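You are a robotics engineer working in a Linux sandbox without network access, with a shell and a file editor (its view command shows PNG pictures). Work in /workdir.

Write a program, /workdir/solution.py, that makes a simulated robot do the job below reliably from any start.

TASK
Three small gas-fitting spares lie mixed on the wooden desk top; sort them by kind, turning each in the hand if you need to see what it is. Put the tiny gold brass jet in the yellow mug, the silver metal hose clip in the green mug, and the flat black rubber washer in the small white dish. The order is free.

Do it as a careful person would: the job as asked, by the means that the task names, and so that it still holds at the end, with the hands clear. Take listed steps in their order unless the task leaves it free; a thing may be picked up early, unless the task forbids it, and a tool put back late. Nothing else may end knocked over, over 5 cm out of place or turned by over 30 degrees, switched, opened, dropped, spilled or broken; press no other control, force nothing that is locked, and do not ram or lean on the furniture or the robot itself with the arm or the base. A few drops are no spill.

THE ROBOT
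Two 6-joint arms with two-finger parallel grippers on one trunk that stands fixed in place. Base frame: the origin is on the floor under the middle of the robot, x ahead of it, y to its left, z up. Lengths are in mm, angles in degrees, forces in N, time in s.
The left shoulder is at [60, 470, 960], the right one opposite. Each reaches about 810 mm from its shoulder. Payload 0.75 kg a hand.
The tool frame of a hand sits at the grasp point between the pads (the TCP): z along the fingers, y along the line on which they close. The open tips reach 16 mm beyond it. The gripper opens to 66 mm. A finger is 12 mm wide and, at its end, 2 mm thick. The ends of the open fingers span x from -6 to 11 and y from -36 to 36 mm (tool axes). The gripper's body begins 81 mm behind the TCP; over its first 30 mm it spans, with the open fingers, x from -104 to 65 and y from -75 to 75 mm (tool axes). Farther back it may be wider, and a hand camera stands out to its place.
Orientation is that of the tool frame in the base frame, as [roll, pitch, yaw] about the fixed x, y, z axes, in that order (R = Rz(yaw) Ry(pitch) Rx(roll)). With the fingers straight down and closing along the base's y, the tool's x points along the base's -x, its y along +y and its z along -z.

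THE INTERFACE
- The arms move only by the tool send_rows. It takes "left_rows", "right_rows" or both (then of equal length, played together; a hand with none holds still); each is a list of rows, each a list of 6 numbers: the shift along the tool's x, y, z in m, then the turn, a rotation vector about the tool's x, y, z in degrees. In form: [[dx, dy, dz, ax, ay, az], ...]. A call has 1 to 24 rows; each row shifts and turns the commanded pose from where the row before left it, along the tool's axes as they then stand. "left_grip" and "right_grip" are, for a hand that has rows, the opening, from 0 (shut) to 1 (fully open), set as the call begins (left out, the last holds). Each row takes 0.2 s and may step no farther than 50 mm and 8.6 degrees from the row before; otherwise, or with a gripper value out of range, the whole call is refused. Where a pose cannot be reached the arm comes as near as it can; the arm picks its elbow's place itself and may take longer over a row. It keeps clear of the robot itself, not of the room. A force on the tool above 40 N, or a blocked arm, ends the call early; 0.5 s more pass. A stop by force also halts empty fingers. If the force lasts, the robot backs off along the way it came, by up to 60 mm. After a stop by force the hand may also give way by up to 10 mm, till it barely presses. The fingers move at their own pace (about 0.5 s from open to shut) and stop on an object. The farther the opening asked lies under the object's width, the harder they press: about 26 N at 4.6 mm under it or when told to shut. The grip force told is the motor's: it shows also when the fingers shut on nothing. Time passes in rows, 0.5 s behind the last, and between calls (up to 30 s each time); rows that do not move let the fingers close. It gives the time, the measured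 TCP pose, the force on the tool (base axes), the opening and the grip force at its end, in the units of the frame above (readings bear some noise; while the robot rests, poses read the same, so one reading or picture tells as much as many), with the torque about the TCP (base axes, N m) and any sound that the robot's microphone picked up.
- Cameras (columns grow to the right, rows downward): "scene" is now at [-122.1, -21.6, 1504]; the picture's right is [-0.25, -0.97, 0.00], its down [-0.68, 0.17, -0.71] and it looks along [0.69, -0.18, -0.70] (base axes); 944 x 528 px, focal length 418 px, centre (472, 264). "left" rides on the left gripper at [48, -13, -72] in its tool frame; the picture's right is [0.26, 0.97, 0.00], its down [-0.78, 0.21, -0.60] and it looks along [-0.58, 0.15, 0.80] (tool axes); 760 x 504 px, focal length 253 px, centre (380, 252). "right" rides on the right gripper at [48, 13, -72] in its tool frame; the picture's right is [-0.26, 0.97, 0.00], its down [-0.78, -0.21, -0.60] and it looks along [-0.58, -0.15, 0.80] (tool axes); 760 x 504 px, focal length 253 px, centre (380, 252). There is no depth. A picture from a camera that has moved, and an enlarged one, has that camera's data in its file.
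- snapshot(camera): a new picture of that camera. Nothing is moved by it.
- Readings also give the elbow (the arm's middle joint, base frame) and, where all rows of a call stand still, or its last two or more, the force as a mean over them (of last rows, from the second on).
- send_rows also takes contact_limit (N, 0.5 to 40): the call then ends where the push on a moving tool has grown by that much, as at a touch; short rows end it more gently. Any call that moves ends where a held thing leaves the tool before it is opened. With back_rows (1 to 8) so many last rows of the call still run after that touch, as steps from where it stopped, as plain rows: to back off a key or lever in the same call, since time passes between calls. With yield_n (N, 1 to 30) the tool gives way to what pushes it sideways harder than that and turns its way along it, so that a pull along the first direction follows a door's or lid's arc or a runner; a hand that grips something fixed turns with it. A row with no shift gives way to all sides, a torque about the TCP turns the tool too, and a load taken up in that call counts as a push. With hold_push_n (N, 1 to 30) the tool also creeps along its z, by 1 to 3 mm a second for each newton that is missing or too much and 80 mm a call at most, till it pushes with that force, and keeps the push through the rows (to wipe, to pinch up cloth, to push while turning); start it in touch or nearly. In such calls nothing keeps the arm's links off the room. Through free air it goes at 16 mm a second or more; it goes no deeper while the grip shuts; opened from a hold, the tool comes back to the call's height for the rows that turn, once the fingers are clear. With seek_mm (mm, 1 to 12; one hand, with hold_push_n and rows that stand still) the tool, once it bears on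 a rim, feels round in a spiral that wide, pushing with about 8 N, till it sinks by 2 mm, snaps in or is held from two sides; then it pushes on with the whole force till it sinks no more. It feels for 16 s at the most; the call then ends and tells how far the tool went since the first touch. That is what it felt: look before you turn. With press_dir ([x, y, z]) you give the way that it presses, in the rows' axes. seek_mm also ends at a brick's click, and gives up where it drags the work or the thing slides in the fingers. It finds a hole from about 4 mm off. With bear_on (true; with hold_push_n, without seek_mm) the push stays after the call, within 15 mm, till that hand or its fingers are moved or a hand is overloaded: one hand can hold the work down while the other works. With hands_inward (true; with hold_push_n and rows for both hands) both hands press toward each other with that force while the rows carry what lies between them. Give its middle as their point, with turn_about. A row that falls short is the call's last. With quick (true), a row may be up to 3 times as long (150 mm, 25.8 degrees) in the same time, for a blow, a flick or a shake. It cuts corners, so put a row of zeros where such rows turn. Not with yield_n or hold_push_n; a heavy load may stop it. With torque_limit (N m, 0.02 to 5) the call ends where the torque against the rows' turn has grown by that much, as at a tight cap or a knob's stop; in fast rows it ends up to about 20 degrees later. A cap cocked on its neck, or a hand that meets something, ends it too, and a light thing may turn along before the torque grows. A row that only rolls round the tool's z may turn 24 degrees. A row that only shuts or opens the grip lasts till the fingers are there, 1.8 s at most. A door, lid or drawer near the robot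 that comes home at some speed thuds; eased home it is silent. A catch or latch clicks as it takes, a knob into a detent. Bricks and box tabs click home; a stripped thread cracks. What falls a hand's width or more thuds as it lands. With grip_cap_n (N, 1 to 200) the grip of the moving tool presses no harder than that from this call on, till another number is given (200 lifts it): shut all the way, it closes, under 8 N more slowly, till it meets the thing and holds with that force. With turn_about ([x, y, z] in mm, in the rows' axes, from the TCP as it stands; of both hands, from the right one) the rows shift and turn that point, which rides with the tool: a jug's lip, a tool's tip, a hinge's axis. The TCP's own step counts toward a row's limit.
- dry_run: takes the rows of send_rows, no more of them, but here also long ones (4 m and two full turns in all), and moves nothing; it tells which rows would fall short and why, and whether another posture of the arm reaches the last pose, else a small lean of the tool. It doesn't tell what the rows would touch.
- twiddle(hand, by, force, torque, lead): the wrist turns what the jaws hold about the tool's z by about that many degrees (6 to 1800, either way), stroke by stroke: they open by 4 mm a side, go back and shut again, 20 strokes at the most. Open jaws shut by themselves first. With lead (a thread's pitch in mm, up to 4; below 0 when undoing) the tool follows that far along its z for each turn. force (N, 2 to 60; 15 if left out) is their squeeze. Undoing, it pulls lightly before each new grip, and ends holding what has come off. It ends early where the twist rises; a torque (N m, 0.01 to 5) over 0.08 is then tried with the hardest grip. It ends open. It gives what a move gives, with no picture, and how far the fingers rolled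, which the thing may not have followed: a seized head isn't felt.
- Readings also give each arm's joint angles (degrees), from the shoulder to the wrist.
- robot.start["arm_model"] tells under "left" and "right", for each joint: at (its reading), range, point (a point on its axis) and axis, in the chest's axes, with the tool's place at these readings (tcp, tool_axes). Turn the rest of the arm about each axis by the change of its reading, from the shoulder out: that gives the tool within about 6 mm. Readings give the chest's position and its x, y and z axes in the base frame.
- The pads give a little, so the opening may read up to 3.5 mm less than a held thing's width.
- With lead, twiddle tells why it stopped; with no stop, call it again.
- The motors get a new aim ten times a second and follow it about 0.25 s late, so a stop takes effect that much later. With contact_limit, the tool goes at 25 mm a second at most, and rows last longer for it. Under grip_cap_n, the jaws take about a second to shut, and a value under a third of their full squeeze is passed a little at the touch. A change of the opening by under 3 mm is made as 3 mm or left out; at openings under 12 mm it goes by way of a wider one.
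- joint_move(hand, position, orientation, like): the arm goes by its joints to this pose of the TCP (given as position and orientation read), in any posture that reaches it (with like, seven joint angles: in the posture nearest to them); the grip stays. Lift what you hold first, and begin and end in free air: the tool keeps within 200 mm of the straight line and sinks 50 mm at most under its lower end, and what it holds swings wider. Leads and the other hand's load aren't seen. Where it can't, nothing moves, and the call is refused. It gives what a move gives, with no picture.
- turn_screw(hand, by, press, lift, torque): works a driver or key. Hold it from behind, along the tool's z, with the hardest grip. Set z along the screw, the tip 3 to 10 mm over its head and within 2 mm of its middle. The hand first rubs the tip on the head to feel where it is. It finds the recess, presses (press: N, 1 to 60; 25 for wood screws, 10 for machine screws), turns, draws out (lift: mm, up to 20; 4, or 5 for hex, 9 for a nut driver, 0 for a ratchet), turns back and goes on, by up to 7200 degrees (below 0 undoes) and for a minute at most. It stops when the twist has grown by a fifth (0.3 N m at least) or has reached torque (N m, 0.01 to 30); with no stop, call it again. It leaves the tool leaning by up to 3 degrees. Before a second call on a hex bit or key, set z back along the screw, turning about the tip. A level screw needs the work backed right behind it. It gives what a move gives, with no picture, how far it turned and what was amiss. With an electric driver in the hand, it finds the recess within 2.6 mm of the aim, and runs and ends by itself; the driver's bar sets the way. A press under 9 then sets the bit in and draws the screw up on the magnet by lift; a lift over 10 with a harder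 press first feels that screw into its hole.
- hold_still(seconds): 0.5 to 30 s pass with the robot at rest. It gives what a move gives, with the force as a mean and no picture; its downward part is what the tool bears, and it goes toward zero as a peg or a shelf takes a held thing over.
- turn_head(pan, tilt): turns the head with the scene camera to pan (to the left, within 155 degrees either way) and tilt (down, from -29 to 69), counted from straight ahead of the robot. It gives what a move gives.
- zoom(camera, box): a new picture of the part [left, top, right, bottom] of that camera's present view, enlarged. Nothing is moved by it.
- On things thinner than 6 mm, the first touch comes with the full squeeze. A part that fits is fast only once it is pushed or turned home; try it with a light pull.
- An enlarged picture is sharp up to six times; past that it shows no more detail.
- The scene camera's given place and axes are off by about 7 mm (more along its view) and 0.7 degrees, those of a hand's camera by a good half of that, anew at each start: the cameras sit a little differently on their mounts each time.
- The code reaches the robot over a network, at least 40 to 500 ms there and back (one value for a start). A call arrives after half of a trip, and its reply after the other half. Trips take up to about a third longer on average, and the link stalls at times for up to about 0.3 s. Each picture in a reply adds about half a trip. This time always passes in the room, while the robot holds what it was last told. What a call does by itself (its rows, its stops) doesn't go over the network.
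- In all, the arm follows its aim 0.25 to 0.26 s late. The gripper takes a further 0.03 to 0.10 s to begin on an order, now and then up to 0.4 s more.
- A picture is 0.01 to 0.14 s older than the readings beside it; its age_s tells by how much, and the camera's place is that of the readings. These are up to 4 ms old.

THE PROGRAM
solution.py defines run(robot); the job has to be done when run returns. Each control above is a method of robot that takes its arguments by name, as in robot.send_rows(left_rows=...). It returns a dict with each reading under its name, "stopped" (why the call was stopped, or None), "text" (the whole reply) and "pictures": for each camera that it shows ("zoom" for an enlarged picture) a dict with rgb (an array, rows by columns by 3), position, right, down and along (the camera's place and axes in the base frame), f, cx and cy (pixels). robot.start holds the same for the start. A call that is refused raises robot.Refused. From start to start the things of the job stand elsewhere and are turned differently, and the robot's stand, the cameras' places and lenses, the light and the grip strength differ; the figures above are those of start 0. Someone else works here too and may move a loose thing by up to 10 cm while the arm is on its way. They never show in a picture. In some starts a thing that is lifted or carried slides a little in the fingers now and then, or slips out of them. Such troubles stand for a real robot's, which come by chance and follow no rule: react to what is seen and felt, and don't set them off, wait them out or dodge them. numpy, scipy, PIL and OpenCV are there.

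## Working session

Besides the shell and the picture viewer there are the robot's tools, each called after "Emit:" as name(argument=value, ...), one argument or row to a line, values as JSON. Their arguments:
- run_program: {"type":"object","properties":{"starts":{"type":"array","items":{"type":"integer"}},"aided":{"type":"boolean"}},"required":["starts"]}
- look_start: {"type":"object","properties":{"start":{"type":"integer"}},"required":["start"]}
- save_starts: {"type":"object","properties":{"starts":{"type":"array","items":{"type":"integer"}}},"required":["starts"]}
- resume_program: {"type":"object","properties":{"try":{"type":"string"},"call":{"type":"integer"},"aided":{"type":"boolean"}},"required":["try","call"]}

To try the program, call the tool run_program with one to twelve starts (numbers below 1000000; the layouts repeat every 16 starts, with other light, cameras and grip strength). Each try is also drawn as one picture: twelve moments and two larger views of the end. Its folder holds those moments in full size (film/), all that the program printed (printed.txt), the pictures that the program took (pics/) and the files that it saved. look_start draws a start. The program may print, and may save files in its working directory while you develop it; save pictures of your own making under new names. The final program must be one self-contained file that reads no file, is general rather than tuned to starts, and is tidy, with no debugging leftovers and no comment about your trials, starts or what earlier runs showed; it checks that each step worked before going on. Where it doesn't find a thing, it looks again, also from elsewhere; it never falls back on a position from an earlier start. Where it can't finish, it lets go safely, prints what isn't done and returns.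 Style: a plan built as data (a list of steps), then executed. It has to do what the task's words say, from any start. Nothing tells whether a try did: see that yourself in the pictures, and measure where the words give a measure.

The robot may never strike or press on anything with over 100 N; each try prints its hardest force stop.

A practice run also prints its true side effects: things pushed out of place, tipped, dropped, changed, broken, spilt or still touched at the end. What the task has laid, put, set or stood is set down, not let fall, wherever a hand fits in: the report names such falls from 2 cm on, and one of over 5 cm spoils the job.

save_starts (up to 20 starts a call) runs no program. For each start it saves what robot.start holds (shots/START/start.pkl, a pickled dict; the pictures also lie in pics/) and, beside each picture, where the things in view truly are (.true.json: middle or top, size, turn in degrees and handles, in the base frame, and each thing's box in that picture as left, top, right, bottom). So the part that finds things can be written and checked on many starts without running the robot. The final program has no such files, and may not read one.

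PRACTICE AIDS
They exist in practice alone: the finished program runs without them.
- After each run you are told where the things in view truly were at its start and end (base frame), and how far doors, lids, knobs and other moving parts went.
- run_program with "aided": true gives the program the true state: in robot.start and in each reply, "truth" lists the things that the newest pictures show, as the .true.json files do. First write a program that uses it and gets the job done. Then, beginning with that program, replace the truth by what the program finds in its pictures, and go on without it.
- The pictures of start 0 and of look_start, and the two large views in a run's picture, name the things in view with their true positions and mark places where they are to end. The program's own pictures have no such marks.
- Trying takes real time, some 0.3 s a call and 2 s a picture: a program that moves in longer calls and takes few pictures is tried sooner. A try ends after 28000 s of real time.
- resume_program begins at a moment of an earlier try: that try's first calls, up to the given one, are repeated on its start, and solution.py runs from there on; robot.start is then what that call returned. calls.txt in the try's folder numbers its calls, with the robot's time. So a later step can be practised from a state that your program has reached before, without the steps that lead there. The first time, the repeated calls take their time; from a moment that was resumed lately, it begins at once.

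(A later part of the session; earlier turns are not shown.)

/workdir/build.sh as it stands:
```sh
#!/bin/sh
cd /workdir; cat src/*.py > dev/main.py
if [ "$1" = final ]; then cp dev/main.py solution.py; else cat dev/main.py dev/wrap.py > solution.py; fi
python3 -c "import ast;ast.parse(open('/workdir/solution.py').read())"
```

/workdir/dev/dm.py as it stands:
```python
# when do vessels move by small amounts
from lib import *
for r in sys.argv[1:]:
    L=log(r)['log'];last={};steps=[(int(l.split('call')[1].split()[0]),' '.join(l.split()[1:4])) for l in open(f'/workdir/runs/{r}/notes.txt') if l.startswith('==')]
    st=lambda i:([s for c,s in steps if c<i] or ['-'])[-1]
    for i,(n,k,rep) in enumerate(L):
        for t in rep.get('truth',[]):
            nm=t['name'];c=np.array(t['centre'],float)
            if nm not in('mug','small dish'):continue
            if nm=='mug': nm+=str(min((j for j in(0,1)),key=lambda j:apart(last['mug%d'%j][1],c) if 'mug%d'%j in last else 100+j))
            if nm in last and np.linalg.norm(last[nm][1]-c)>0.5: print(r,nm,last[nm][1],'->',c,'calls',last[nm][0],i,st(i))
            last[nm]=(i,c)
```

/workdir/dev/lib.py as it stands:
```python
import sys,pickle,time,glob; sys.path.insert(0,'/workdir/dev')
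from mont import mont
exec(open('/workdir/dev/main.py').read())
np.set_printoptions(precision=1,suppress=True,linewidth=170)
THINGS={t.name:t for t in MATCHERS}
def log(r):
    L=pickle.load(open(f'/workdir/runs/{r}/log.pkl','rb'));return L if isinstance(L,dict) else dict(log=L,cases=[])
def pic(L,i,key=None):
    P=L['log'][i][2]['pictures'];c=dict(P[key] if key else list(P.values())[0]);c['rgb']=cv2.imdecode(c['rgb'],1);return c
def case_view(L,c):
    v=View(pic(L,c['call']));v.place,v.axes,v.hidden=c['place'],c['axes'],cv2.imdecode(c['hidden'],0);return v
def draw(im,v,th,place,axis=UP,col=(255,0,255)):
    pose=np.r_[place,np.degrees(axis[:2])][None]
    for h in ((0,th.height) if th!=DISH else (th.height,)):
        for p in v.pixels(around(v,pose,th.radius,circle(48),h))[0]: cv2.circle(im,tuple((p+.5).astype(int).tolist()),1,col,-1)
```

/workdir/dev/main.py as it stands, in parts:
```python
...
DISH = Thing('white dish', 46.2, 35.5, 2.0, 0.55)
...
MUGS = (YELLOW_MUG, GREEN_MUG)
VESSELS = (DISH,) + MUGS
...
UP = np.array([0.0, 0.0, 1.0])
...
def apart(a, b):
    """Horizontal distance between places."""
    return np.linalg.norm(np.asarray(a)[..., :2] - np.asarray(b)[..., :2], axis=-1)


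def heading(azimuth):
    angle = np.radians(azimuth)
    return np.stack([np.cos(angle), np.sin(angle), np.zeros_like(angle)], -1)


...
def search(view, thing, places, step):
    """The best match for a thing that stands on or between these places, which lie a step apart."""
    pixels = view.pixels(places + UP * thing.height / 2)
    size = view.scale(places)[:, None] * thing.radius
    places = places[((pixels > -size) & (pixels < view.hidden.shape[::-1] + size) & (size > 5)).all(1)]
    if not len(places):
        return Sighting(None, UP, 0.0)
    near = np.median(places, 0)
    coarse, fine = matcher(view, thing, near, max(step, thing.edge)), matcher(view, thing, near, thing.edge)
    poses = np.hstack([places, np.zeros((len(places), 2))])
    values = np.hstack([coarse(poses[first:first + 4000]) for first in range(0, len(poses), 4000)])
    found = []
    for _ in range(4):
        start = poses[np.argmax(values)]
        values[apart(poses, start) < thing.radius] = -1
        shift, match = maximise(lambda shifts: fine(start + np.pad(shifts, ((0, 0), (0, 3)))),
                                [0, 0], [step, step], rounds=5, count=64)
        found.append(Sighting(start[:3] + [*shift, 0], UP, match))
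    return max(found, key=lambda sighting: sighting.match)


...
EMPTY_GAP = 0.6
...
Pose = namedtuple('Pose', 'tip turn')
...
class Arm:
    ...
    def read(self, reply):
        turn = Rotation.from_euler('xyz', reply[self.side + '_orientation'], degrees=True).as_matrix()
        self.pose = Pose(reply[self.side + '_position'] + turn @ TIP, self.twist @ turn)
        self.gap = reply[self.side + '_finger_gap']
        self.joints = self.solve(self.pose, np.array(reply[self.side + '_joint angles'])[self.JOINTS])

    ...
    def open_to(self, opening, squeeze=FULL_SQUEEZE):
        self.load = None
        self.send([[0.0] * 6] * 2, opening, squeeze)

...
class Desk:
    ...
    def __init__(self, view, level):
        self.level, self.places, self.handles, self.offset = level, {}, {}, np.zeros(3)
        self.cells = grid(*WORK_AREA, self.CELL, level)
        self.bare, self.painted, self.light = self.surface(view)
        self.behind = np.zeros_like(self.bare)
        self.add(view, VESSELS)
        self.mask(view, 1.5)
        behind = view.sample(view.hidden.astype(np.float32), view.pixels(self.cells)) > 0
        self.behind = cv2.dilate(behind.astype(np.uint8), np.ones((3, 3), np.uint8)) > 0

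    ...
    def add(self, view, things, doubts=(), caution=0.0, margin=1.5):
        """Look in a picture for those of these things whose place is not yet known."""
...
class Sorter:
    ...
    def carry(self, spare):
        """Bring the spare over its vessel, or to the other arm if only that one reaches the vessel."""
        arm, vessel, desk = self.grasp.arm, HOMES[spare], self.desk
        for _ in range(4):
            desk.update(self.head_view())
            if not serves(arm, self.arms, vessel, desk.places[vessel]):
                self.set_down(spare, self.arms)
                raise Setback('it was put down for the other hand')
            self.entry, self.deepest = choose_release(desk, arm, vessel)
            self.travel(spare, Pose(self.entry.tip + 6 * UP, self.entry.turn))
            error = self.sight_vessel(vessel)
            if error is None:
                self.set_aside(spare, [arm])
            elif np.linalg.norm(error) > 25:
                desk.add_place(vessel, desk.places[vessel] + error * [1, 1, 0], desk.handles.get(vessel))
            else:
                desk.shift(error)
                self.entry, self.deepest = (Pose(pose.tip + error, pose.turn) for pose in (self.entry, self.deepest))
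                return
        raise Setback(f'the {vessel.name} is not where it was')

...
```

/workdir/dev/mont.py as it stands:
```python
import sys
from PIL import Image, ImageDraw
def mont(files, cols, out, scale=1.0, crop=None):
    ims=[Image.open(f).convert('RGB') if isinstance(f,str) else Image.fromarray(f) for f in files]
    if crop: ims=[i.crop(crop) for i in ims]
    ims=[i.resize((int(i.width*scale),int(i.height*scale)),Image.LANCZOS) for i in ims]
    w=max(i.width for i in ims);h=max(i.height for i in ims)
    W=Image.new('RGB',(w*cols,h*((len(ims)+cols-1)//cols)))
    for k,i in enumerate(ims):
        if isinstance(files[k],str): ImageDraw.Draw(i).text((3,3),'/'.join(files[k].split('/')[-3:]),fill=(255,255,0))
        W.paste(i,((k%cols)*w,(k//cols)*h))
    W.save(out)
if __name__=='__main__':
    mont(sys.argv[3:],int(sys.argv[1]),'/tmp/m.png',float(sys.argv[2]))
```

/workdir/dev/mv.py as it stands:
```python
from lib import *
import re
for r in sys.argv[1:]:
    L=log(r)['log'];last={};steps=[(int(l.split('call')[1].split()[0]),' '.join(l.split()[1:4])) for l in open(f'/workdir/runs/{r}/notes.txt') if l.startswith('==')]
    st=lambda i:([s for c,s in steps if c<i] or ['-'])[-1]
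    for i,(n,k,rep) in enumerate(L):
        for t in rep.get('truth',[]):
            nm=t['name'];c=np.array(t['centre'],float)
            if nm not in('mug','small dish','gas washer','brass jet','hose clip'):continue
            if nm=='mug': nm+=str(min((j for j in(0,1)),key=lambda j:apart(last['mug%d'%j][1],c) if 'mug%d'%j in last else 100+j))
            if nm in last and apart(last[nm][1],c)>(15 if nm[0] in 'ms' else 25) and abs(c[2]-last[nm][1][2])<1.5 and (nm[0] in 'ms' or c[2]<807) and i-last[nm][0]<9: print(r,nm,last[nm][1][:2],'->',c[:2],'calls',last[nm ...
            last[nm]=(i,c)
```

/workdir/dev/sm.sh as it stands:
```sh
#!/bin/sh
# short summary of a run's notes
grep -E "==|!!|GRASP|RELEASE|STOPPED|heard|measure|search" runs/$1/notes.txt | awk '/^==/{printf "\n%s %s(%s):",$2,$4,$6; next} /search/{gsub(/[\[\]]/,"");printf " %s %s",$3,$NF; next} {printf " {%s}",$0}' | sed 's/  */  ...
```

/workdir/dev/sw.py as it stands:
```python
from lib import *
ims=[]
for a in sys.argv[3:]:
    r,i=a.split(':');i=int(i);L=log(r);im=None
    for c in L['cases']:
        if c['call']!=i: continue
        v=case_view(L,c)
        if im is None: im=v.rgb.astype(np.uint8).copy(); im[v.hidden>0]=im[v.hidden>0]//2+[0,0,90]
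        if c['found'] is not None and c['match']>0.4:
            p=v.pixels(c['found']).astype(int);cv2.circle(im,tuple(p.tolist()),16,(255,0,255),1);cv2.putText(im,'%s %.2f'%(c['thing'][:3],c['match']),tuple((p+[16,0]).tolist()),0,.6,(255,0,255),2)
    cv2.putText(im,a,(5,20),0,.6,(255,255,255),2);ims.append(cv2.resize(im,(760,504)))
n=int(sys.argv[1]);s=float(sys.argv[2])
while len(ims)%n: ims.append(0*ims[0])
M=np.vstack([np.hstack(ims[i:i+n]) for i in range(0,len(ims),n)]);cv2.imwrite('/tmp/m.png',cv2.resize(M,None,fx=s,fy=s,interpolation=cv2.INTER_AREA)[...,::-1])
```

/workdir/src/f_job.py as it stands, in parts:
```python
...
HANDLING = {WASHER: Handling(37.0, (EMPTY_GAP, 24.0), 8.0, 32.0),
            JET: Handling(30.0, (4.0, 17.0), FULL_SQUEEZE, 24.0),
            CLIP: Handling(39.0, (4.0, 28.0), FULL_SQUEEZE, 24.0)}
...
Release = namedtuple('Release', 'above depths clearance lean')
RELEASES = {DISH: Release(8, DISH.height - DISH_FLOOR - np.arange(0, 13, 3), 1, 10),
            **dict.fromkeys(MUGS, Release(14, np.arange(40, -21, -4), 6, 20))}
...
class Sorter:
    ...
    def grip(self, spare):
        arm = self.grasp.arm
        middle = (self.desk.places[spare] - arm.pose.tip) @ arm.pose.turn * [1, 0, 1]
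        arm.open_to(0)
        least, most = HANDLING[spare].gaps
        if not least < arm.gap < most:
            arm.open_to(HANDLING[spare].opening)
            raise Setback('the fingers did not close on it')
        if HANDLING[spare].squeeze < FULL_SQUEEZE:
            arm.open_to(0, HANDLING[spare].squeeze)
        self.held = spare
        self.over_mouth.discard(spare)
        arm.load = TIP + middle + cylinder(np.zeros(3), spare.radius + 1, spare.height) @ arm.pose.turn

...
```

```bash
cd /workdir; dev/sm.sh 020_start105; echo; cd dev; python3 mv.py 020_start105; python3 dm.py 020_start109 020_start110 020_start106
```

```text
free_hands washer(0):
locate washer(4): dish 0.97 mug 0.88 mug 0.86 washer 0.96 jet 0.70 clip 0.73 washer 0.00 { GRASP left swivel 0 lean 21 knee 60 clear 17.1 handles [0, 0]}
approach washer(7): washer 0.96 washer 0.94 washer 0.94 washer 0.94 washer 0.00 {!! SETBACK the hand camera does not show it}
free_hands jet(16):
locate jet(18): dish 0.97 mug 0.88 mug 0.86 washer 0.96 jet 0.70 clip 0.74 washer 0.00 { GRASP left swivel 0 lean 12 knee 60 clear 16.4 handles [0, 0]}
approach jet(19): jet 0.68 jet 0.69 jet 0.70 jet 0.73 jet 0.76 jet 0.81
land jet(32): jet 0.76 jet 0.77
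grip jet(52):
carry jet(53): dish 0.44 mug 0.88 mug 0.86 {!! SETBACK it was put down for the other hand}
free_hands clip(63):
locate clip(66): dish 0.97 mug 0.88 mug 0.86 washer 0.96 jet 0.65 clip 0.73 washer 0.00 { GRASP right swivel -15 lean 9 knee 60 clear 18.5 handles [0, 0]}
approach clip(67): clip 0.69 washer 0.00 clip 0.82 washer 0.28 clip 0.79 washer 0.29 clip 0.80 washer 0.22 clip 0.79 washer 0.11 clip 0.79 washer 0.36
land clip(78): clip 0.79 washer 0.08
grip clip(86):
carry clip(87): dish 0.97 mug 0.88 mug 0.09 { RELEASE lean 20 entry [ -6.9 -4.2 109. ] deep [ 4.9 3. 71. ]} mug 0.80 { measure green mug [ 578.1 -150.4 798.3] [ 0.8 -0.1] 0.77}
put clip(90):
confirm clip(95):
inspect -(96): dish 0.97 mug 0.88 mug 0.86 washer 0.96 jet 0.65 clip 0.31
free_hands washer(99):
locate washer(99): dish 0.97 mug 0.88 mug 0.86 washer 0.96 jet 0.65 clip 0.37 { GRASP left swivel -15 lean 21 knee 60 clear 19.6 handles [0, 0]}
approach washer(100): washer 0.96 washer 0.93 washer 0.93 washer 0.93 washer 0.92 washer 0.94
land washer(113): washer 0.95 washer 0.94
grip washer(128): {!! SETBACK the fingers did not close on it}
free_hands jet(130):
locate jet(133): dish 0.97 mug 0.88 mug 0.86 washer 0.96 jet 0.65 clip 0.30 { GRASP right swivel 0 lean 21 knee 60 clear 21.4 handles [0, 0]}
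approach jet(134): jet 0.65 jet 0.75 jet 0.76 jet 0.76 jet 0.77 jet 0.79
land jet(145): jet 0.80
grip jet(156):
carry jet(157): dish 0.35 mug 0.04 mug 0.27 { RELEASE lean 37 entry [-15.2 -12.3 109. ] deep [ 0. 0. 83.]} mug 0.66 { measure yellow mug [586.2 -37.1 797.2] [ 3.2 -1.4] 0.73}
put jet(160):
confirm jet(165):
inspect -(166): dish 0.97 mug 0.88 mug 0.86 washer 0.96 jet 0.09 clip 0.29
free_hands washer(169):
locate washer(169): dish 0.97 mug 0.88 mug 0.86 washer 0.96 jet 0.08 clip 0.31 { GRASP left swivel 0 lean 21 knee 60 clear 69.9 handles [0, 0]}
approach washer(170): washer 0.95 washer 0.93 washer 0.93 washer 0.93 washer 0.90 washer 0.92
land washer(181): washer 0.94 washer 0.94
grip washer(201):
carry washer(203): dish 0.36 mug 0.25 mug 0.77 { RELEASE lean 27 entry [-2.3 1.9 43.5] deep [-2.3 1.9 5.5]} dish 0.97 { measure white dish [575.1 64.5 808.3] [-2.2 2. ] 0.97}
put washer(206):
confirm washer(211): washer 0.94
inspect -(212): dish 0.97 mug 0.88 mug 0.86 washer 0.37 jet 0.09 clip 0.29
020_start105 gas washer [486.  11.] -> [433. -28.] calls 14 15 approach rubber washer | approach rubber washer
020_start109 small dish [498.  70. 818.] -> [496.  69. 820.] calls 33 34 put rubber washer
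020_start109 small dish [496.  69. 820.] -> [495.  68. 821.] calls 34 35 put rubber washer
020_start109 small dish [495.  68. 821.] -> [492.  65. 818.] calls 35 36 put rubber washer
020_start110 small dish [593.  67. 818.] -> [592.  68. 819.] calls 36 37 put rubber washer
020_start110 small dish [592.  68. 819.] -> [591.  69. 820.] calls 37 38 put rubber washer
020_start110 small dish [591.  69. 820.] -> [590.  70. 818.] calls 38 39 put rubber washer
020_start106 small dish [560.  70. 818.] -> [560.  73. 819.] calls 37 38 put rubber washer
020_start106 small dish [560.  73. 819.] -> [560.  74. 818.] calls 38 39 put rubber washer
```

```bash
cd /workdir; sed -n '/== land rubber washer call 113/,/SETBACK/p' runs/020_start105/notes.txt | cut -c1-200; cd dev; python3 - <<'EOF'
from lib import *
L=log('020_start105')
for i in range(126,133):
    n,k,r=L['log'][i];print(i,n,{a:b for a,b in k.items() if 'rows' not in a},r.get('left_finger_gap'),r.get('left_grasp_force'),[(t['name'],t.get('middle') or t.get('top')) for t in r.get('truth',[]) if 'washer' in t['name']])
EOF
for s in 109 110 106; do echo; sed -n '/== carry rubber washer/,/== confirm/p' ../runs/020_start$s/notes.txt | grep -v PATH | cut -c1-170; done
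```

```text
== land rubber washer call 113 t 170.7
  move#114 l to [434.6 -30.3 814.8] d [-0.7  0.7 -8.1] off [-0.1  0.   0.4] rot [-0.2  0.2 -0. ] gap 36.9 F [ 4.2 -5.6  6.1] lag [-0.14 -0.25 -0.3  -0.01  0.02  0.23]
  move#115 l to [434.6 -30.3 811.3] d [ 0.1 -0.  -3.9] off [-0.4 -0.2  0.1] rot [-0.1  0.3  0.1] gap 36.9 F [ 1.5 -1.   4.3] lag [ 0.24 -0.28 -0.24 -0.2  -0.09  0.22]
  move#116 l to [434.6 -30.3 807.8] d [ 0.4  0.2 -3.6] off [-0.5 -0.6  1.3] rot [-0.2 -0.1 -0.3] gap 36.9 F [ 5.3 -4.6  9.1] lag [ 0.18 -0.1  -0.39 -0.11  0.07  0.18]
  move#117 l to [434.6 -30.3 804.3] d [ 0.5  0.6 -4.8] off [-0.1 -0.8  4.6] rot [-0.3 -0.   0.1] gap 36.3 F [10.2 -9.8 13.1] lag [ 0.17  0.19 -0.47 -0.01 -0.1  -0.  ]
  move#118 l to [434.6 -30.3 800.8] d [ 0.1  0.8 -8.1] off [-0.1 -0.7  7.9] rot [-0.1 -0.3  0.2] gap 36.3 F [-8.7 12.8 12.1] lag [ 0.06  0.49 -0.21  0.44 -0.47 -0.93]
  move#119 l to [434.6 -30.3 805.7] d [ 0.1  0.7 -3. ] off [-0.1 -0.7  3.4] rot [-0.4  0.   0.3] gap 36.5 F [-7.1  7.2  7.6] lag [-0.25  0.12 -1.09 -0.11  0.2  -0.49]
  TOUCH 809.1
  [pic call 120 zoom]
  lens [ 0.9  3.3 -0. ] 0.77
  search rubber washer [433.3 -28.8 809.1] 0.95
  move#121 l to [434.5 -31.1 815.1] d [0. 0. 6.] off [-2.3 -1.5 -0.2] rot [-0.1  0.1  0.3] gap 36.9 F [-1.5  2.3 -9.6] lag [-0.1  -2.8  -1.19  0.22  0.39 -0.49]
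  move#122 l to [432.5 -26.6 814.1] d [ 0.3  6.  -0.8] off [0.5 0.1 0.5] rot [-0.2 -0.2 -0. ] gap 36.9 F [ 15.4 -18.5  -6.5] lag [-0.21 -2.69 -0.66 -0.    0.48 -0.08]
  move#123 l to [432.5 -26.6 810.6] d [-0.5 -0.1 -4. ] off [ 0.9  2.3 -1.3] rot [ 0.2  0.1 -0.1] gap 36.9 F [-19.1  21.    1.5] lag [-0.02 -0.26 -1.16 -0.09  0.38  0.28]
  move#124 l to [432.5 -26.6 807.1] d [-0.9 -2.3 -2.2] off [1.1 1.4 1.9] rot [0.2 0.1 0.2] gap 36.9 F [-7.6 12.3  7.2] lag [ 0.33 -0.14 -0.74  0.08 -0.11 -0.06]
  move#125 l to [432.5 -26.6 803.6] d [-1.1 -1.4 -5.4] off [1.1 1.3 5.3] rot [ 0.2 -0.   0.2] gap 36.7 F [-9.7 13.8  9.1] lag [ 0.29  0.15 -0.25  0.4  -0.47 -0.59]
  move#126 l to [432.5 -26.6 800.1] d [-1.1 -1.3 -8.8] off [1.5 0.9 8.6] rot [ 0.2 -0.1  0.2] gap 36.5 F [-1.   4.1 14.8] lag [ 0.28  0.37 -0.04  0.52 -0.79 -0.66]
  move#127 l to [432.5 -26.6 805.7] d [-1.5 -0.9 -3. ] off [1.5 1.  3.1] rot [ 0.2 -0.1  0.2] gap 36.7 F [ 6.7 -3.9 10.4] lag [ 0.29 -0.08 -0.28  0.38 -0.12 -0.44]
  TOUCH 808.8
  [pic call 128 zoom]
  lens [0.8 3.4 0.3] 0.77
  search rubber washer [433.3 -29.3 808.8] 0.94
== grip rubber washer call 128 t 191.4
!! SETBACK the fingers did not close on it
126 send_rows {} 36.5 0.1 [('gas washer', None)]
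127 send_rows {} 36.7 0.1 [('gas washer', None)]
128 zoom {'camera': 'left', 'box': [273, 149, 469, 280]} None None [('gas washer', None)]
129 send_rows {'left_grip': 0.0, 'grip_cap_n': 200.0} 0.0 21.7 [('gas washer', None)]
130 send_rows {'left_grip': 0.5606060606060606, 'grip_cap_n': 200.0} 36.7 0.0 [('gas washer', None)]
131 send_rows {} 37.0 0.1 [('gas washer', None)]
132 send_rows {} 37.0 0.0 [('gas washer', None)]

== carry rubber washer call 28 t 41.8
  [pic call 29 zoom]
  search white dish [497.5  67.8 799.3] 0.78
  search yellow mug [596.  180.2 799.3] 0.03
  search green mug [510.5 232.9 799.3] 0.00
  RELEASE lean 37 entry [-1.9 -2.3 43.5] deep [-1.9 -2.3 14.5]
  move#30 r to [496.5  65.2 848.8] d [-20.6  94.7  49.5] off [0.7 0.2 0.1] rot [ 0.3 -0.2  0.1] gap 19.7 F [-12.3 -15.6   3.1] lag [-0.11 -0.33 -1.13 -0.03  0.16  0.07]
  [pic call 31 snapshot]
  search white dish [496.7  67.6 799.3] 0.76
  measure white dish [496.6  68.1 798.3] [ 1.7 -1.3] 0.76
== put rubber washer call 31 t 46.8
  move#32 r to [495.7  65.  841.8] d [-1.4 -0.4 -7.1] off [-0.9 -0.4 -1.8] rot [-0.2 -0.3  0. ] gap 19.7 F [5.  4.  6.3] lag [ 0.   -0.28 -0.35  0.41  0.15 -0.25]
  move#33 r to [495.7  65.  819.8] d [  0.9   0.4 -20.2] off [-1.2 -2.3 -2.7] rot [-0.6  0.4  0.1] gap 19.7 F [-8.7 -6.8  4.9] lag [-0.15 -0.31 -0.49  0.23 -0.37 -0.08]
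  move#34 r to [495.7  65.  812.8] d [ 1.2  2.3 -4.3] off [-0.3 -1.5 -3.9] rot [-0.5  0.2  0.1] gap 19.7 F [-17.2 -19.9   4.7] lag [-0.14 -0.58 -0.49  0.3  -0.46  0.05]
  move#36 r to [495.7  65.  841.8] d [-0.4  1.  31.7] off [ -1.   -1.8 -10.2] rot [-0.7  0.9  0.1] gap 28.7 F [-1.7 -2.3 -9.1] lag [ 0.17 -3.45 -0.57 -0.25 -0.13  0.33]
== confirm rubber washer call 36 t 55.7

== carry rubber washer call 31 t 41.8
  [pic call 32 zoom]
  search white dish [ 539.5 -309.7  799.8] 0.39
  search yellow mug [605.  -48.6 799.8] 0.87
  search green mug [ 629.6 -148.8  799.8] 0.86
  RELEASE lean 30 entry [-2.4  1.8 43.5] deep [-2.4  1.8  5.5]
  move#33 l to [591.3  69.9 849.3] d [ 82.3 -22.3  49.3] off [-1.2  4.4 -4.8] rot [ 0.6  0.7 -0. ] gap 19.5 F [-17.6  13.    1.8] lag [ 0.1  -0.24 -1.05 -0.42 -0.35  0.45
  [pic call 34 snapshot]
  search white dish [593.   68.2 799.8] 0.92
  measure white dish [593.2  68.8 799.6] [-0.4 -0.6] 0.92
== put rubber washer call 34 t 45.5
  move#35 l to [590.6  70.3 843. ] d [ 0.5 -4.  -1.5] off [ 0.2  0.4 -2.6] rot [ 0.4  0.  -0.1] gap 19.5 F [ 3.5 -1.8  5.1] lag [ 0.14 -0.6   0.03  0.06 -0.32  0.02]
  move#36 l to [590.6  70.3 812. ] d [ -0.2  -0.4 -28.4] off [-1.1 -0.9  1.1] rot [-0.1  0.1 -0.1] gap 19.5 F [ 4.1 -2.9  4.9] lag [ 0.11 -0.39 -0.05  0.11 -0.45  0.13]
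  move#37 l to [590.6  70.3 805. ] d [ 1.1  0.9 -8.1] off [1.3 0.7 0.4] rot [-0.4 -0.3  0.3] gap 19.5 F [ 8.8 -6.6  6.9] lag [-0.05 -0.25 -0.46 -0.05  0.26 -0.13]
  move#39 l to [590.6  70.3 843. ] d [-1.7 -0.  36.4] off [-1.   1.2 -6. ] rot [ 0.3  0.4 -0. ] gap 28.5 F [ 0.9  0.6 -9.1] lag [ 0.18 -3.05 -0.74  0.    0.04  0.01]
== confirm rubber washer call 39 t 55.8

== carry rubber washer call 30 t 46.7
  [pic call 31 zoom]
  search white dish [516.9 223.1 799.6] 0.41
  search yellow mug [593.  -31.3 799.6] 0.88
  search green mug [ 553.2 -127.   799.6] 0.87
  RELEASE lean 24 entry [-2.4  1.8 43.5] deep [-2.4  1.8  5.5]
  move#32 l to [559.5  80.2 849.1] d [91.7 -5.2 49.7] off [-0.4 -1.3 -1.3] rot [-0.1 -0.1  0.1] gap 19.7 F [-21.8  16.5  -0.4] lag [-0.27 -0.34 -0.97  0.19 -0.24 -0.24]
  [pic call 33 snapshot]
  search white dish [559.   77.5 799.6] 0.97
  measure white dish [560.4  76.8 797.3] [-1.   0.4] 0.98
== put rubber washer call 33 t 50.6
  move#34 l to [557.4  78.9 840.7] d [-1.7  0.  -7. ] off [-0.9  1.2 -4.3] rot [0.1 0.2 0.1] gap 19.7 F [ 6.3 -4.7  6.2] lag [ 0.22 -0.37 -0.08 -0.22 -0.19  0.07]
  move#35 l to [557.4  78.9 840.7] d [ 0.9 -1.2  4.3] off [-0.1 -0.1 -1.3] rot [ 0.4  0.1 -0.1] gap 19.7 F [-5.   5.1 -8.8] lag [ 0.11 -2.95 -0.24 -0.02 -0.34  0.02]
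  move#36 l to [557.4  78.9 809.7] d [  0.1   0.1 -29.7] off [ 0.1  0.1 -0.5] rot [-0.1 -0.1 -0. ] gap 19.7 F [ 4.7 -4.   5.6] lag [-0.11 -0.25 -0.29  0.08  0.13  0.18]
  move#37 l to [557.4  78.9 802.7] d [-0.1 -0.1 -6.5] off [ 0.2  1.3 -0.8] rot [ 0.1  0.1 -0.1] gap 19.7 F [-14.6  10.1   4.4] lag [-0.03 -0.28 -0.38 -0.25  0.04  0.4 ]
  move#39 l to [557.4  78.9 840.7] d [-0.4 -1.3 39. ] off [-0.8 -0.  -4.7] rot [ 0.1  0.2 -0.1] gap 28.7 F [ 1.   0.4 -9.3] lag [ 0.18 -3.2  -0.58  0.06  0.08  0.01]
== confirm rubber washer call 39 t 62.1
```

```bash
cd /workdir/dev; python3 - <<'EOF'
from lib import *
L=log('020_start105')
for i in range(126,134):
    n,k,r=L['log'][i];print(i,n,r.get('left_position'),[{a:b for a,b in t.items() if a not in('box','name','boxes')} for t in r.get('truth',[]) if 'washer' in t['name']])
print(L['log'][129][2]['text'][:600])
EOF
python3 sw.py 3 0.75 020_start105:120 020_start105:128 020_start105:133 020_start109:31 020_start110:34 020_start106:33
```

```text
126 send_rows [435.7, -25.4, 826.1] [{'centre': [433.0, -28.0, 801.0], 'size': [22.0, 22.0, 3.0], 'yaw': 160.0, 'tilt': 0, 'foot_top_z': [800.0, 803.0]}]
127 send_rows [435.7, -25.3, 826.2] [{'centre': [433.0, -28.0, 801.0], 'size': [22.0, 22.0, 3.0], 'yaw': 160.0, 'tilt': 0, 'foot_top_z': [800.0, 803.0]}]
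128 zoom None [{'centre': [433.0, -28.0, 801.0], 'size': [22.0, 22.0, 3.0], 'yaw': 160.0, 'tilt': 0, 'foot_top_z': [800.0, 803.0]}]
129 send_rows [436.6, -26.3, 828.7] [{'centre': [433.0, -33.0, 802.0], 'size': [22.0, 22.0, 3.0], 'yaw': 158.0, 'tilt': 1, 'foot_top_z': [800.0, 803.0]}]
130 send_rows [437.2, -26.1, 827.8] [{'centre': [423.0, -38.0, 802.0], 'size': [22.0, 22.0, 3.0], 'yaw': 160.0, 'tilt': 2, 'foot_top_z': [800.0, 804.0]}]
131 send_rows [434.9, -26.0, 863.5] [{'centre': [423.0, -38.0, 801.0], 'size': [22.0, 22.0, 3.0], 'yaw': 160.0, 'tilt': 0, 'foot_top_z': [800.0, 803.0]}]
132 send_rows [434.6, -23.1, 952.2] [{'centre': [423.0, -38.0, 801.0], 'size': [22.0, 22.0, 3.0], 'yaw': 160.0, 'tilt': 0, 'foot_top_z': [800.0, 803.0]}]
133 send_rows [262.7, 334.9, 1097.9] [{'centre': [423.0, -38.0, 801.0], 'size': [22.0, 22.0, 3.0], 'yaw': 160.0, 'tilt': 0, 'foot_top_z': [800.0, 803.0]}]
time_s: 192.9
left_position: [436.6, -26.3, 828.7]
left_orientation: [-174.4, 22.6, 116.6]
left_ft_force: [3.2, -2.2, 8.3]
left_mean force: [4.65, -3.16, 7.99]
left_moment: [0.41, 0.22, -0.11]
left_finger_gap: 0.0
left_grasp_force: 21.7
left_joint angles: [49.4, 50.0, 0.0, 58.5, 13.8, 51.7, -21.9]
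left_elbow: [235.0, 267.0, 1107.1]
right_position: [258.3, -335.5, 1101.0]
right_orientation: [179.7, 2.4, -146.8]
right_ft_force: [-0.8, -0.5, -3.0]
right_mean force: [-1.11, -0.13, -2.95]
right_moment: [0.07, -0.22, -0.03]
right_finger_gap: 0.0
right_grasp_force: 21.1
right_joint angles: [33.9, -23Traceback (most recent call last):
  File "/workdir/dev/sw.py", line 11, in <module>
    cv2.putText(im,a,(5,20),0,.6,(255,255,255),2);ims.append(cv2.resize(im,(760,504)))
                                                             ~~~~~~~~~~^^^^^^^^^^^^^^
cv2.error: OpenCV(4.12.0) /io/opencv/modules/imgproc/src/resize.cpp:4208: error: (-215:Assertion failed) !ssize.empty() in function 'resize'
```

View /tmp/m.png

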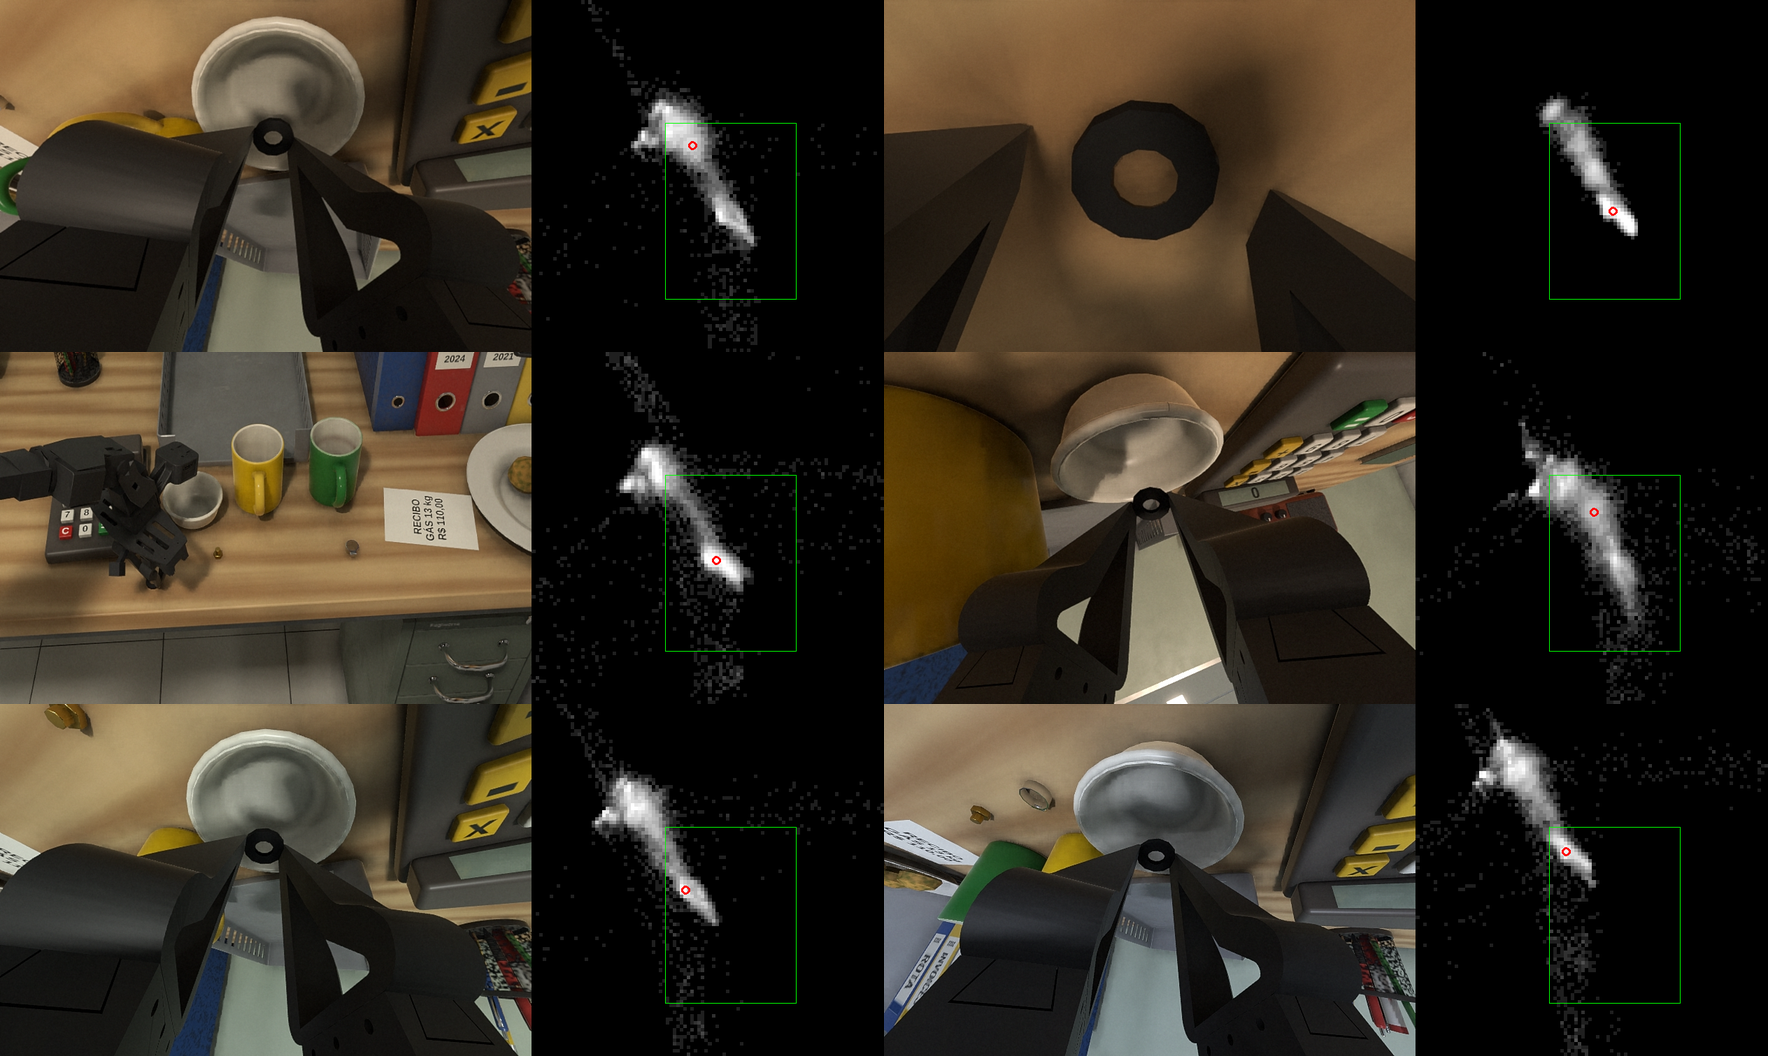

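```bash
cd /workdir/dev; python3 sw.py 3 0.75 020_start105:120 020_start105:128 020_start105:201 020_start109:31 020_start110:34 020_start106:33
```

```text
(no output)
```

View /tmp/m.png

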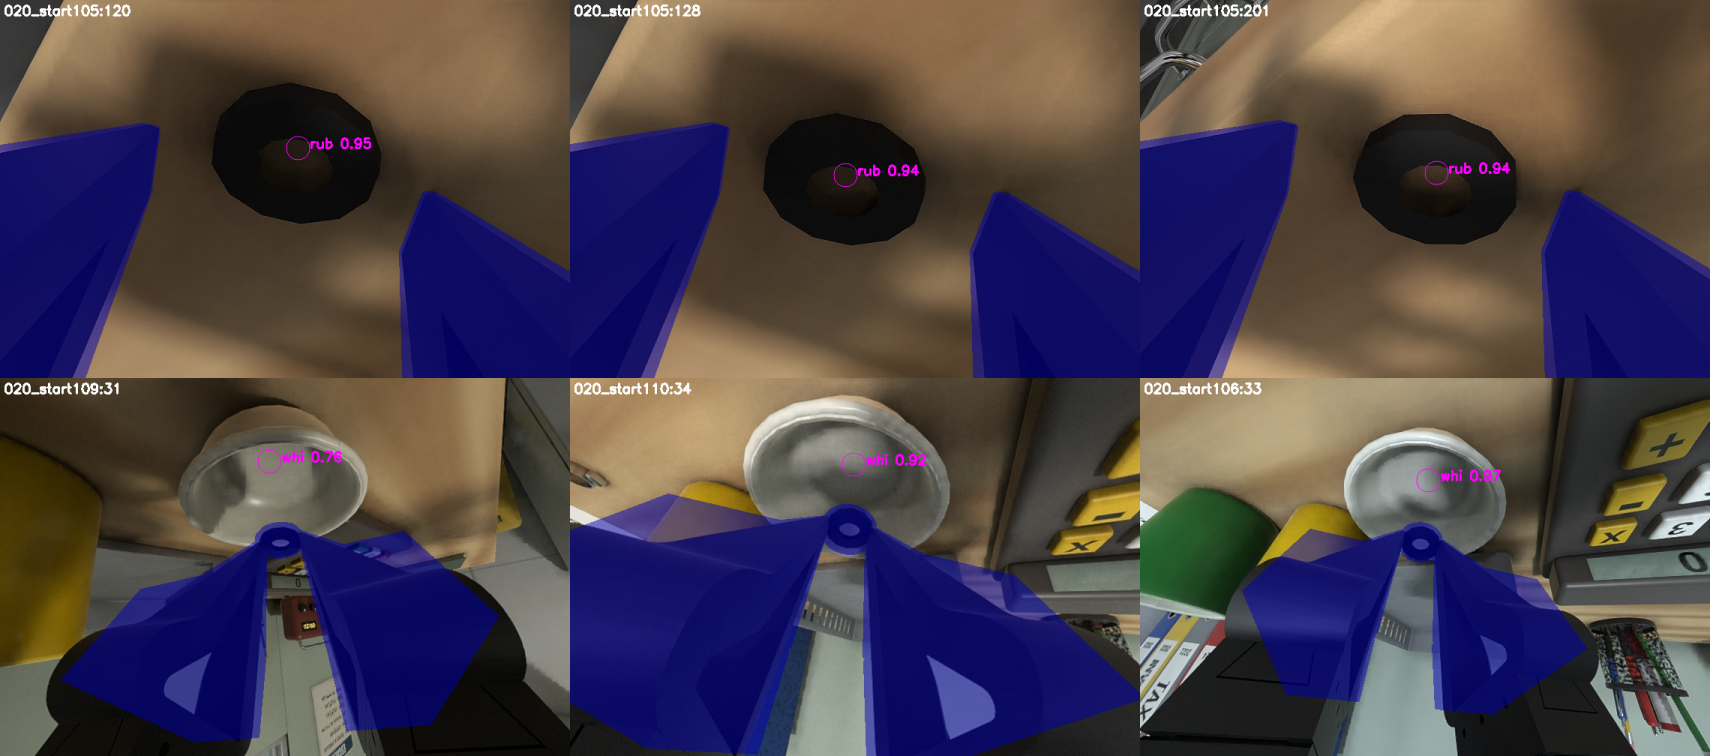

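```bash
cd /workdir; cat dev/c1.py; cd dev; python3 c1.py
```

```text
from lib import *
L=log('019_start30')
class R: pass
st=dict(L['log'][0][2]);st['pictures']={k:pic(L,0,k) for k in st['pictures']};R.start=st
arms=[Arm(R,s) for s in ('left','right')];d=Desk(View(pic(L,7)),800.)
for side,xy in ((0,(560,70)),(0,(498,70)),(1,(498,70)),(1,(494,89)),(0,(593,67)),(0,(638,92)),(0,(640,40)),(0,(660,70))):
    a=arms[side];d.places={DISH:np.r_[xy,800.]};d.handles={};a.gap=19.8
    for gl in (9,24):
        a.load=TIP+np.array([-4,0,0.])+cylinder(np.zeros(3),11.8,3)@posture(0,gl)
        t=time.time();e,p=choose_release(d,a,DISH)
        print(a.side,xy,gl,'lean %.0f'%lean_of(p),p.tip-d.places[DISH],'clear %.1f'%d.clearance(placed(np.vstack([hand_points(26.8),a.load]),p),inside=DISH),'%.2fs'%(time.time()-t))
left (560, 70) 9 lean 22 [-2.3  1.9  5.5] clear 3.8 0.14s
left (560, 70) 24 lean 22 [-2.3  1.9  5.5] clear 3.8 0.14s
left (498, 70) 9 lean 10 [-2.2  2.   5.5] clear 8.7 0.05s
left (498, 70) 24 lean 10 [-2.2  2.   5.5] clear 8.7 0.05s
right (498, 70) 9 lean 38 [ 1.9  2.3 11.5] clear 2.5 0.24s
right (498, 70) 24 lean 38 [ 1.9  2.3 11.5] clear 2.5 0.24s
right (494, 89) 9 lean 41 [-1.8 -2.4 17.5] clear 3.2 0.28s
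right (494, 89) 24 lean 41 [-1.8 -2.4 17.5] clear 3.2 0.28s
left (593, 67) 9 lean 30 [-2.4  1.8  5.5] clear 1.0 0.21s
left (593, 67) 24 lean 30 [-2.4  1.8  5.5] clear 1.0 0.20s
left (638, 92) 9 lean 36 [-2.5  1.6 14.5] clear 2.8 0.23s
left (638, 92) 24 lean 36 [-2.5  1.6 14.5] clear 2.8 0.23s
left (640, 40) 9 lean 46 [-2.4  1.8 17.5] clear 0.5 0.28s
left (640, 40) 24 lean 46 [-2.4  1.8 17.5] clear 0.5 0.29s
left (660, 70) 9 lean 46 [-2.5  1.7 17.5] clear 0.5 0.29s
left (660, 70) 24 lean 46 [-2.5  1.7 17.5] clear 0.5 0.29s
```

```bash
cd /workdir; sed -i 's/np.arange(0, 13, 3), 1, 10)/np.arange(2, 12, 3), 5, 10)/' src/f_job.py; python3 - <<'EOF'
p='/workdir/src/f_job.py';s=open(p).read()
s=s.replace('''        if not least < arm.gap < most:
            arm.open_to(HANDLING[spare].opening)
            raise''','''        if not least < arm.gap < most:
            if arm.gap > EMPTY_GAP:
                arm.open_to(HANDLING[spare].opening)
            raise''')
open(p,'w').write(s)
EOF
./build.sh; cd dev; python3 c1.py
```

```text
left (560, 70) 9 lean 22 [0.  0.  7.5] clear 6.1 0.15s
left (560, 70) 24 lean 22 [0.  0.  7.5] clear 6.1 0.15s
left (498, 70) 9 lean 10 [-2.2  2.   7.5] clear 9.8 0.07s
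left (498, 70) 24 lean 10 [-2.2  2.   7.5] clear 9.8 0.07s
right (498, 70) 9 lean 38 [ 1.9  2.3 16.5] clear 4.8 0.25s
right (498, 70) 24 lean 38 [ 1.9  2.3 16.5] clear 4.8 0.25s
right (494, 89) 9 lean 41 [-1.8 -2.4 16.5] clear 2.2 0.27s
right (494, 89) 24 lean 41 [-1.8 -2.4 16.5] clear 2.2 0.27s
left (593, 67) 9 lean 30 [ 0.   0.  13.5] clear 5.7 0.20s
left (593, 67) 24 lean 30 [ 0.   0.  13.5] clear 5.7 0.20s
left (638, 92) 9 lean 36 [ 0.   0.  16.5] clear 5.0 0.24s
left (638, 92) 24 lean 36 [ 0.   0.  16.5] clear 5.0 0.23s
left (640, 40) 9 lean 56 [-2.4  1.8 16.5] clear 0.5 0.29s
left (640, 40) 24 lean 56 [-2.4  1.8 16.5] clear 0.5 0.29s
left (660, 70) 9 lean 56 [-2.5  1.7 16.5] clear 0.5 0.29s
left (660, 70) 24 lean 56 [-2.5  1.7 16.5] clear 0.5 0.29s
```

```bash
cd /workdir; sed -i 's/np.arange(2, 12, 3), 5, 10)/np.arange(2, 15, 3), 5, 10)/' src/f_job.py; ./build.sh; cd dev; python3 c1.py | awk 'NR%2==0'
```

```text
left (560, 70) 24 lean 22 [0.  0.  7.5] clear 6.1 0.15s
left (498, 70) 24 lean 10 [-2.2  2.   7.5] clear 9.8 0.06s
right (498, 70) 24 lean 38 [ 0.   0.  19.5] clear 6.8 0.24s
right (494, 89) 24 lean 41 [ 0.   0.  19.5] clear 5.2 0.26s
left (593, 67) 24 lean 30 [ 0.   0.  13.5] clear 5.7 0.19s
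left (638, 92) 24 lean 36 [-2.5  1.6 19.5] clear 5.9 0.24s
left (640, 40) 24 lean 46 [ 0.   0.  19.5] clear 2.5 0.28s
left (660, 70) 24 lean 46 [ 0.   0.  19.5] clear 2.5 0.27s
```

```bash
cd /workdir/dev; cat > d2.py <<'EOF'
from lib import *
T,F=[],[]
for r in sys.argv[1:]:
    L=log(r)
    for c in L['cases']:
        n,k,rep=L['log'][c['call']]
        if c['thing']=='white dish' and k.get('camera')=='scene' and c['found'] is not None:
            t=None
            for j in range(c['call'],-1,-1):
                t=[t for t in L['log'][j][2].get('truth',[]) if 'small dish' in t['name']]
                if t: break
            if not t: continue
            d=apart(c['found'],t[0]['centre'])
            (T if d<30 else F).append((round(c['match'],2),r,c['call'],c['found'][:2].round().tolist(),round(d)))
print(len(T),len(F));print(*sorted(F)[::-1][:14],sep='\n');print();print(*sorted(T)[:14],sep='\n')
EOF
python3 d2.py $(ls ../runs | grep -E "^(01[4-9]|020)_start" )
```

```text
214 52
(0.6, '020_start102', 98, [664.0, -44.0], 154)
(0.51, '020_start102', 416, [657.0, -38.0], 145)
(0.51, '020_start102', 367, [659.0, -39.0], 147)
(0.5, '020_start102', 359, [659.0, -38.0], 147)
(0.49, '020_start102', 627, [505.0, 193.0], 135)
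(0.49, '020_start102', 420, [505.0, 193.0], 135)
(0.48, '020_start102', 363, [659.0, -39.0], 147)
(0.48, '020_start102', 355, [513.0, 196.0], 134)
(0.47, '020_start102', 486, [660.0, -37.0], 147)
(0.46, '020_start102', 557, [658.0, -43.0], 150)
(0.45, '020_start102', 549, [659.0, -38.0], 147)
(0.45, '020_start102', 482, [503.0, 195.0], 138)
(0.45, '020_start102', 250, [504.0, 195.0], 137)
(0.45, '020_start102', 197, [504.0, 195.0], 137)

(0.37, '015_start10', 40, [561.0, 74.0], 5)
(0.37, '019_start30', 52, [649.0, 88.0], 12)
(0.37, '020_start102', 478, [569.0, 42.0], 29)
(0.48, '018_start14', 53, [597.0, 65.0], 4)
(0.53, '020_start107', 37, [592.0, 62.0], 3)
(0.55, '019_start25', 64, [587.0, 86.0], 7)
(0.55, '019_start25', 190, [593.0, 86.0], 3)
(0.56, '020_start111', 32, [550.0, 4.0], 6)
(0.58, '015_start4', 37, [561.0, 63.0], 7)
(0.68, '015_start8', 48, [584.0, 47.0], 9)
(0.71, '018_start22', 57, [560.0, 65.0], 5)
(0.72, '017_start13', 28, [496.0, 68.0], 3)
(0.73, '015_start4', 122, [557.0, 86.0], 14)
(0.74, '020_start102', 37, [561.0, 66.0], 4)
```

```bash
cd /workdir; grep -h "measure white" runs/01[3-9]*/notes.txt runs/020*/notes.txt | awk '{print $NF}' | sort -n | head -8 | tr '\n' ' '; echo; cd dev; cat > d3.py <<'EOF'
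from lib import *
T,F=[],[]
for r in sys.argv[1:]:
    L=log(r)
    for c in L['cases']:
        n,k,rep=L['log'][c['call']]
        if 'mug' in c['thing'] and k.get('camera')=='scene' and c['found'] is not None:
            t=None
            for j in range(c['call'],-1,-1):
                t=[t for t in L['log'][j][2].get('truth',[]) if c['thing'].split()[0] in t['name'] and 'mug' in t['name']]
                if t: break
            if not t: continue
            t=t[0];d=apart(c['found'],np.array(t['centre'])-19*heading(t['yaw']))
            (T if d<30 else F).append((round(c['match'],2),c['thing'],r,c['call'],c['found'][:2].round().tolist(),round(d)))
print(len(T),len(F));print(*sorted(F)[::-1][:8],sep='\n');print();print(*[t for t in sorted(T) if t[0]>.35][:24],sep='\n')
EOF
python3 d3.py $(ls ../runs | grep -E "^(01[4-9]|020)_start" )
```

```text
0.58 0.67 0.71 0.72 0.75 0.76 0.78 0.80 
0 0
```

```bash
cd /workdir; grep -H "measure white" runs/01[3-9]*/notes.txt runs/020*/notes.txt | awk '{print $NF,$0}' | sort -n | head -5; cd dev; python3 - <<'EOF'
from lib import *
L=log('020_start102');print([(t['name'],t['centre']) for t in L['log'][0][2]['truth']])
EOF
```

```text
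0.58 runs/013_start12/notes.txt:  measure white dish [563.3  63.8 798.9] [-0.4  6.3] 0.58
0.67 runs/019_start30/notes.txt:  measure white dish [633.1  92.  801.6] [ 1.5 -0.7] 0.67
0.71 runs/015_start8/notes.txt:  measure white dish [579.3  45.4 804.4] [1.4 0.7] 0.71
0.72 runs/020_start111/notes.txt:  measure white dish [549.9   1.  798.3] [-2.1  0.9] 0.72
0.75 runs/013_start15/notes.txt:  measure white dish [548.8   1.3 798.7] [-1.6  0.4] 0.75
[('brass jet', [483.0, 33.0, 806.0]), ('mug', [569.0, -33.0, 847.0]), ('hose clip', [481.0, -169.0, 804.0]), ('mug', [576.0, -154.0, 847.0]), ('gas washer', [442.0, 124.0, 801.0]), ('small dish', [560.0, 70.0, 818.0]), ('calculator equals key', [518.0, 201.0, 825.0]), ('calculator zero key', [516.0, 230.0, 825.0]), ('calculator clear key', [514.0, 259.0, 825.0]), ('calculator plus key', [549.0, 175.0, 825.0]), ('calculator nine key', [547.0, 204.0, 825.0]), ('calculator eight key', [545.0, 232.0, 825.0]), ('calculator seven key', [543.0, 261.0, 825.0]), ('calculator minus key', [578.0, 177.0, 825.0]), ('calculator six key', [576.0, 206.0, 825.0]), ('calculator five key', [574.0, 234.0, 825.0])]
```

```bash
cd /workdir; python3 - <<'EOF'
p='src/e_desk.py';s=open(p).read()
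s=s.replace("        self.add(view, VESSELS)\n","        self.add(view, [DISH], caution=0.15)\n        self.add(view, MUGS)\n")
open(p,'w').write(s)
p='src/f_job.py';s=open(p).read()
s=s.replace("        for _ in range(4):\n            desk.update","        for height in (6, 6, 25, 45):\n            desk.update")
s=s.replace("Pose(self.entry.tip + 6 * UP, self.entry.turn))","Pose(self.entry.tip + height * UP, self.entry.turn))")
open(p,'w').write(s)
EOF
./build.sh; awk 'length>120' dev/main.py
```

```text
(no output)
```

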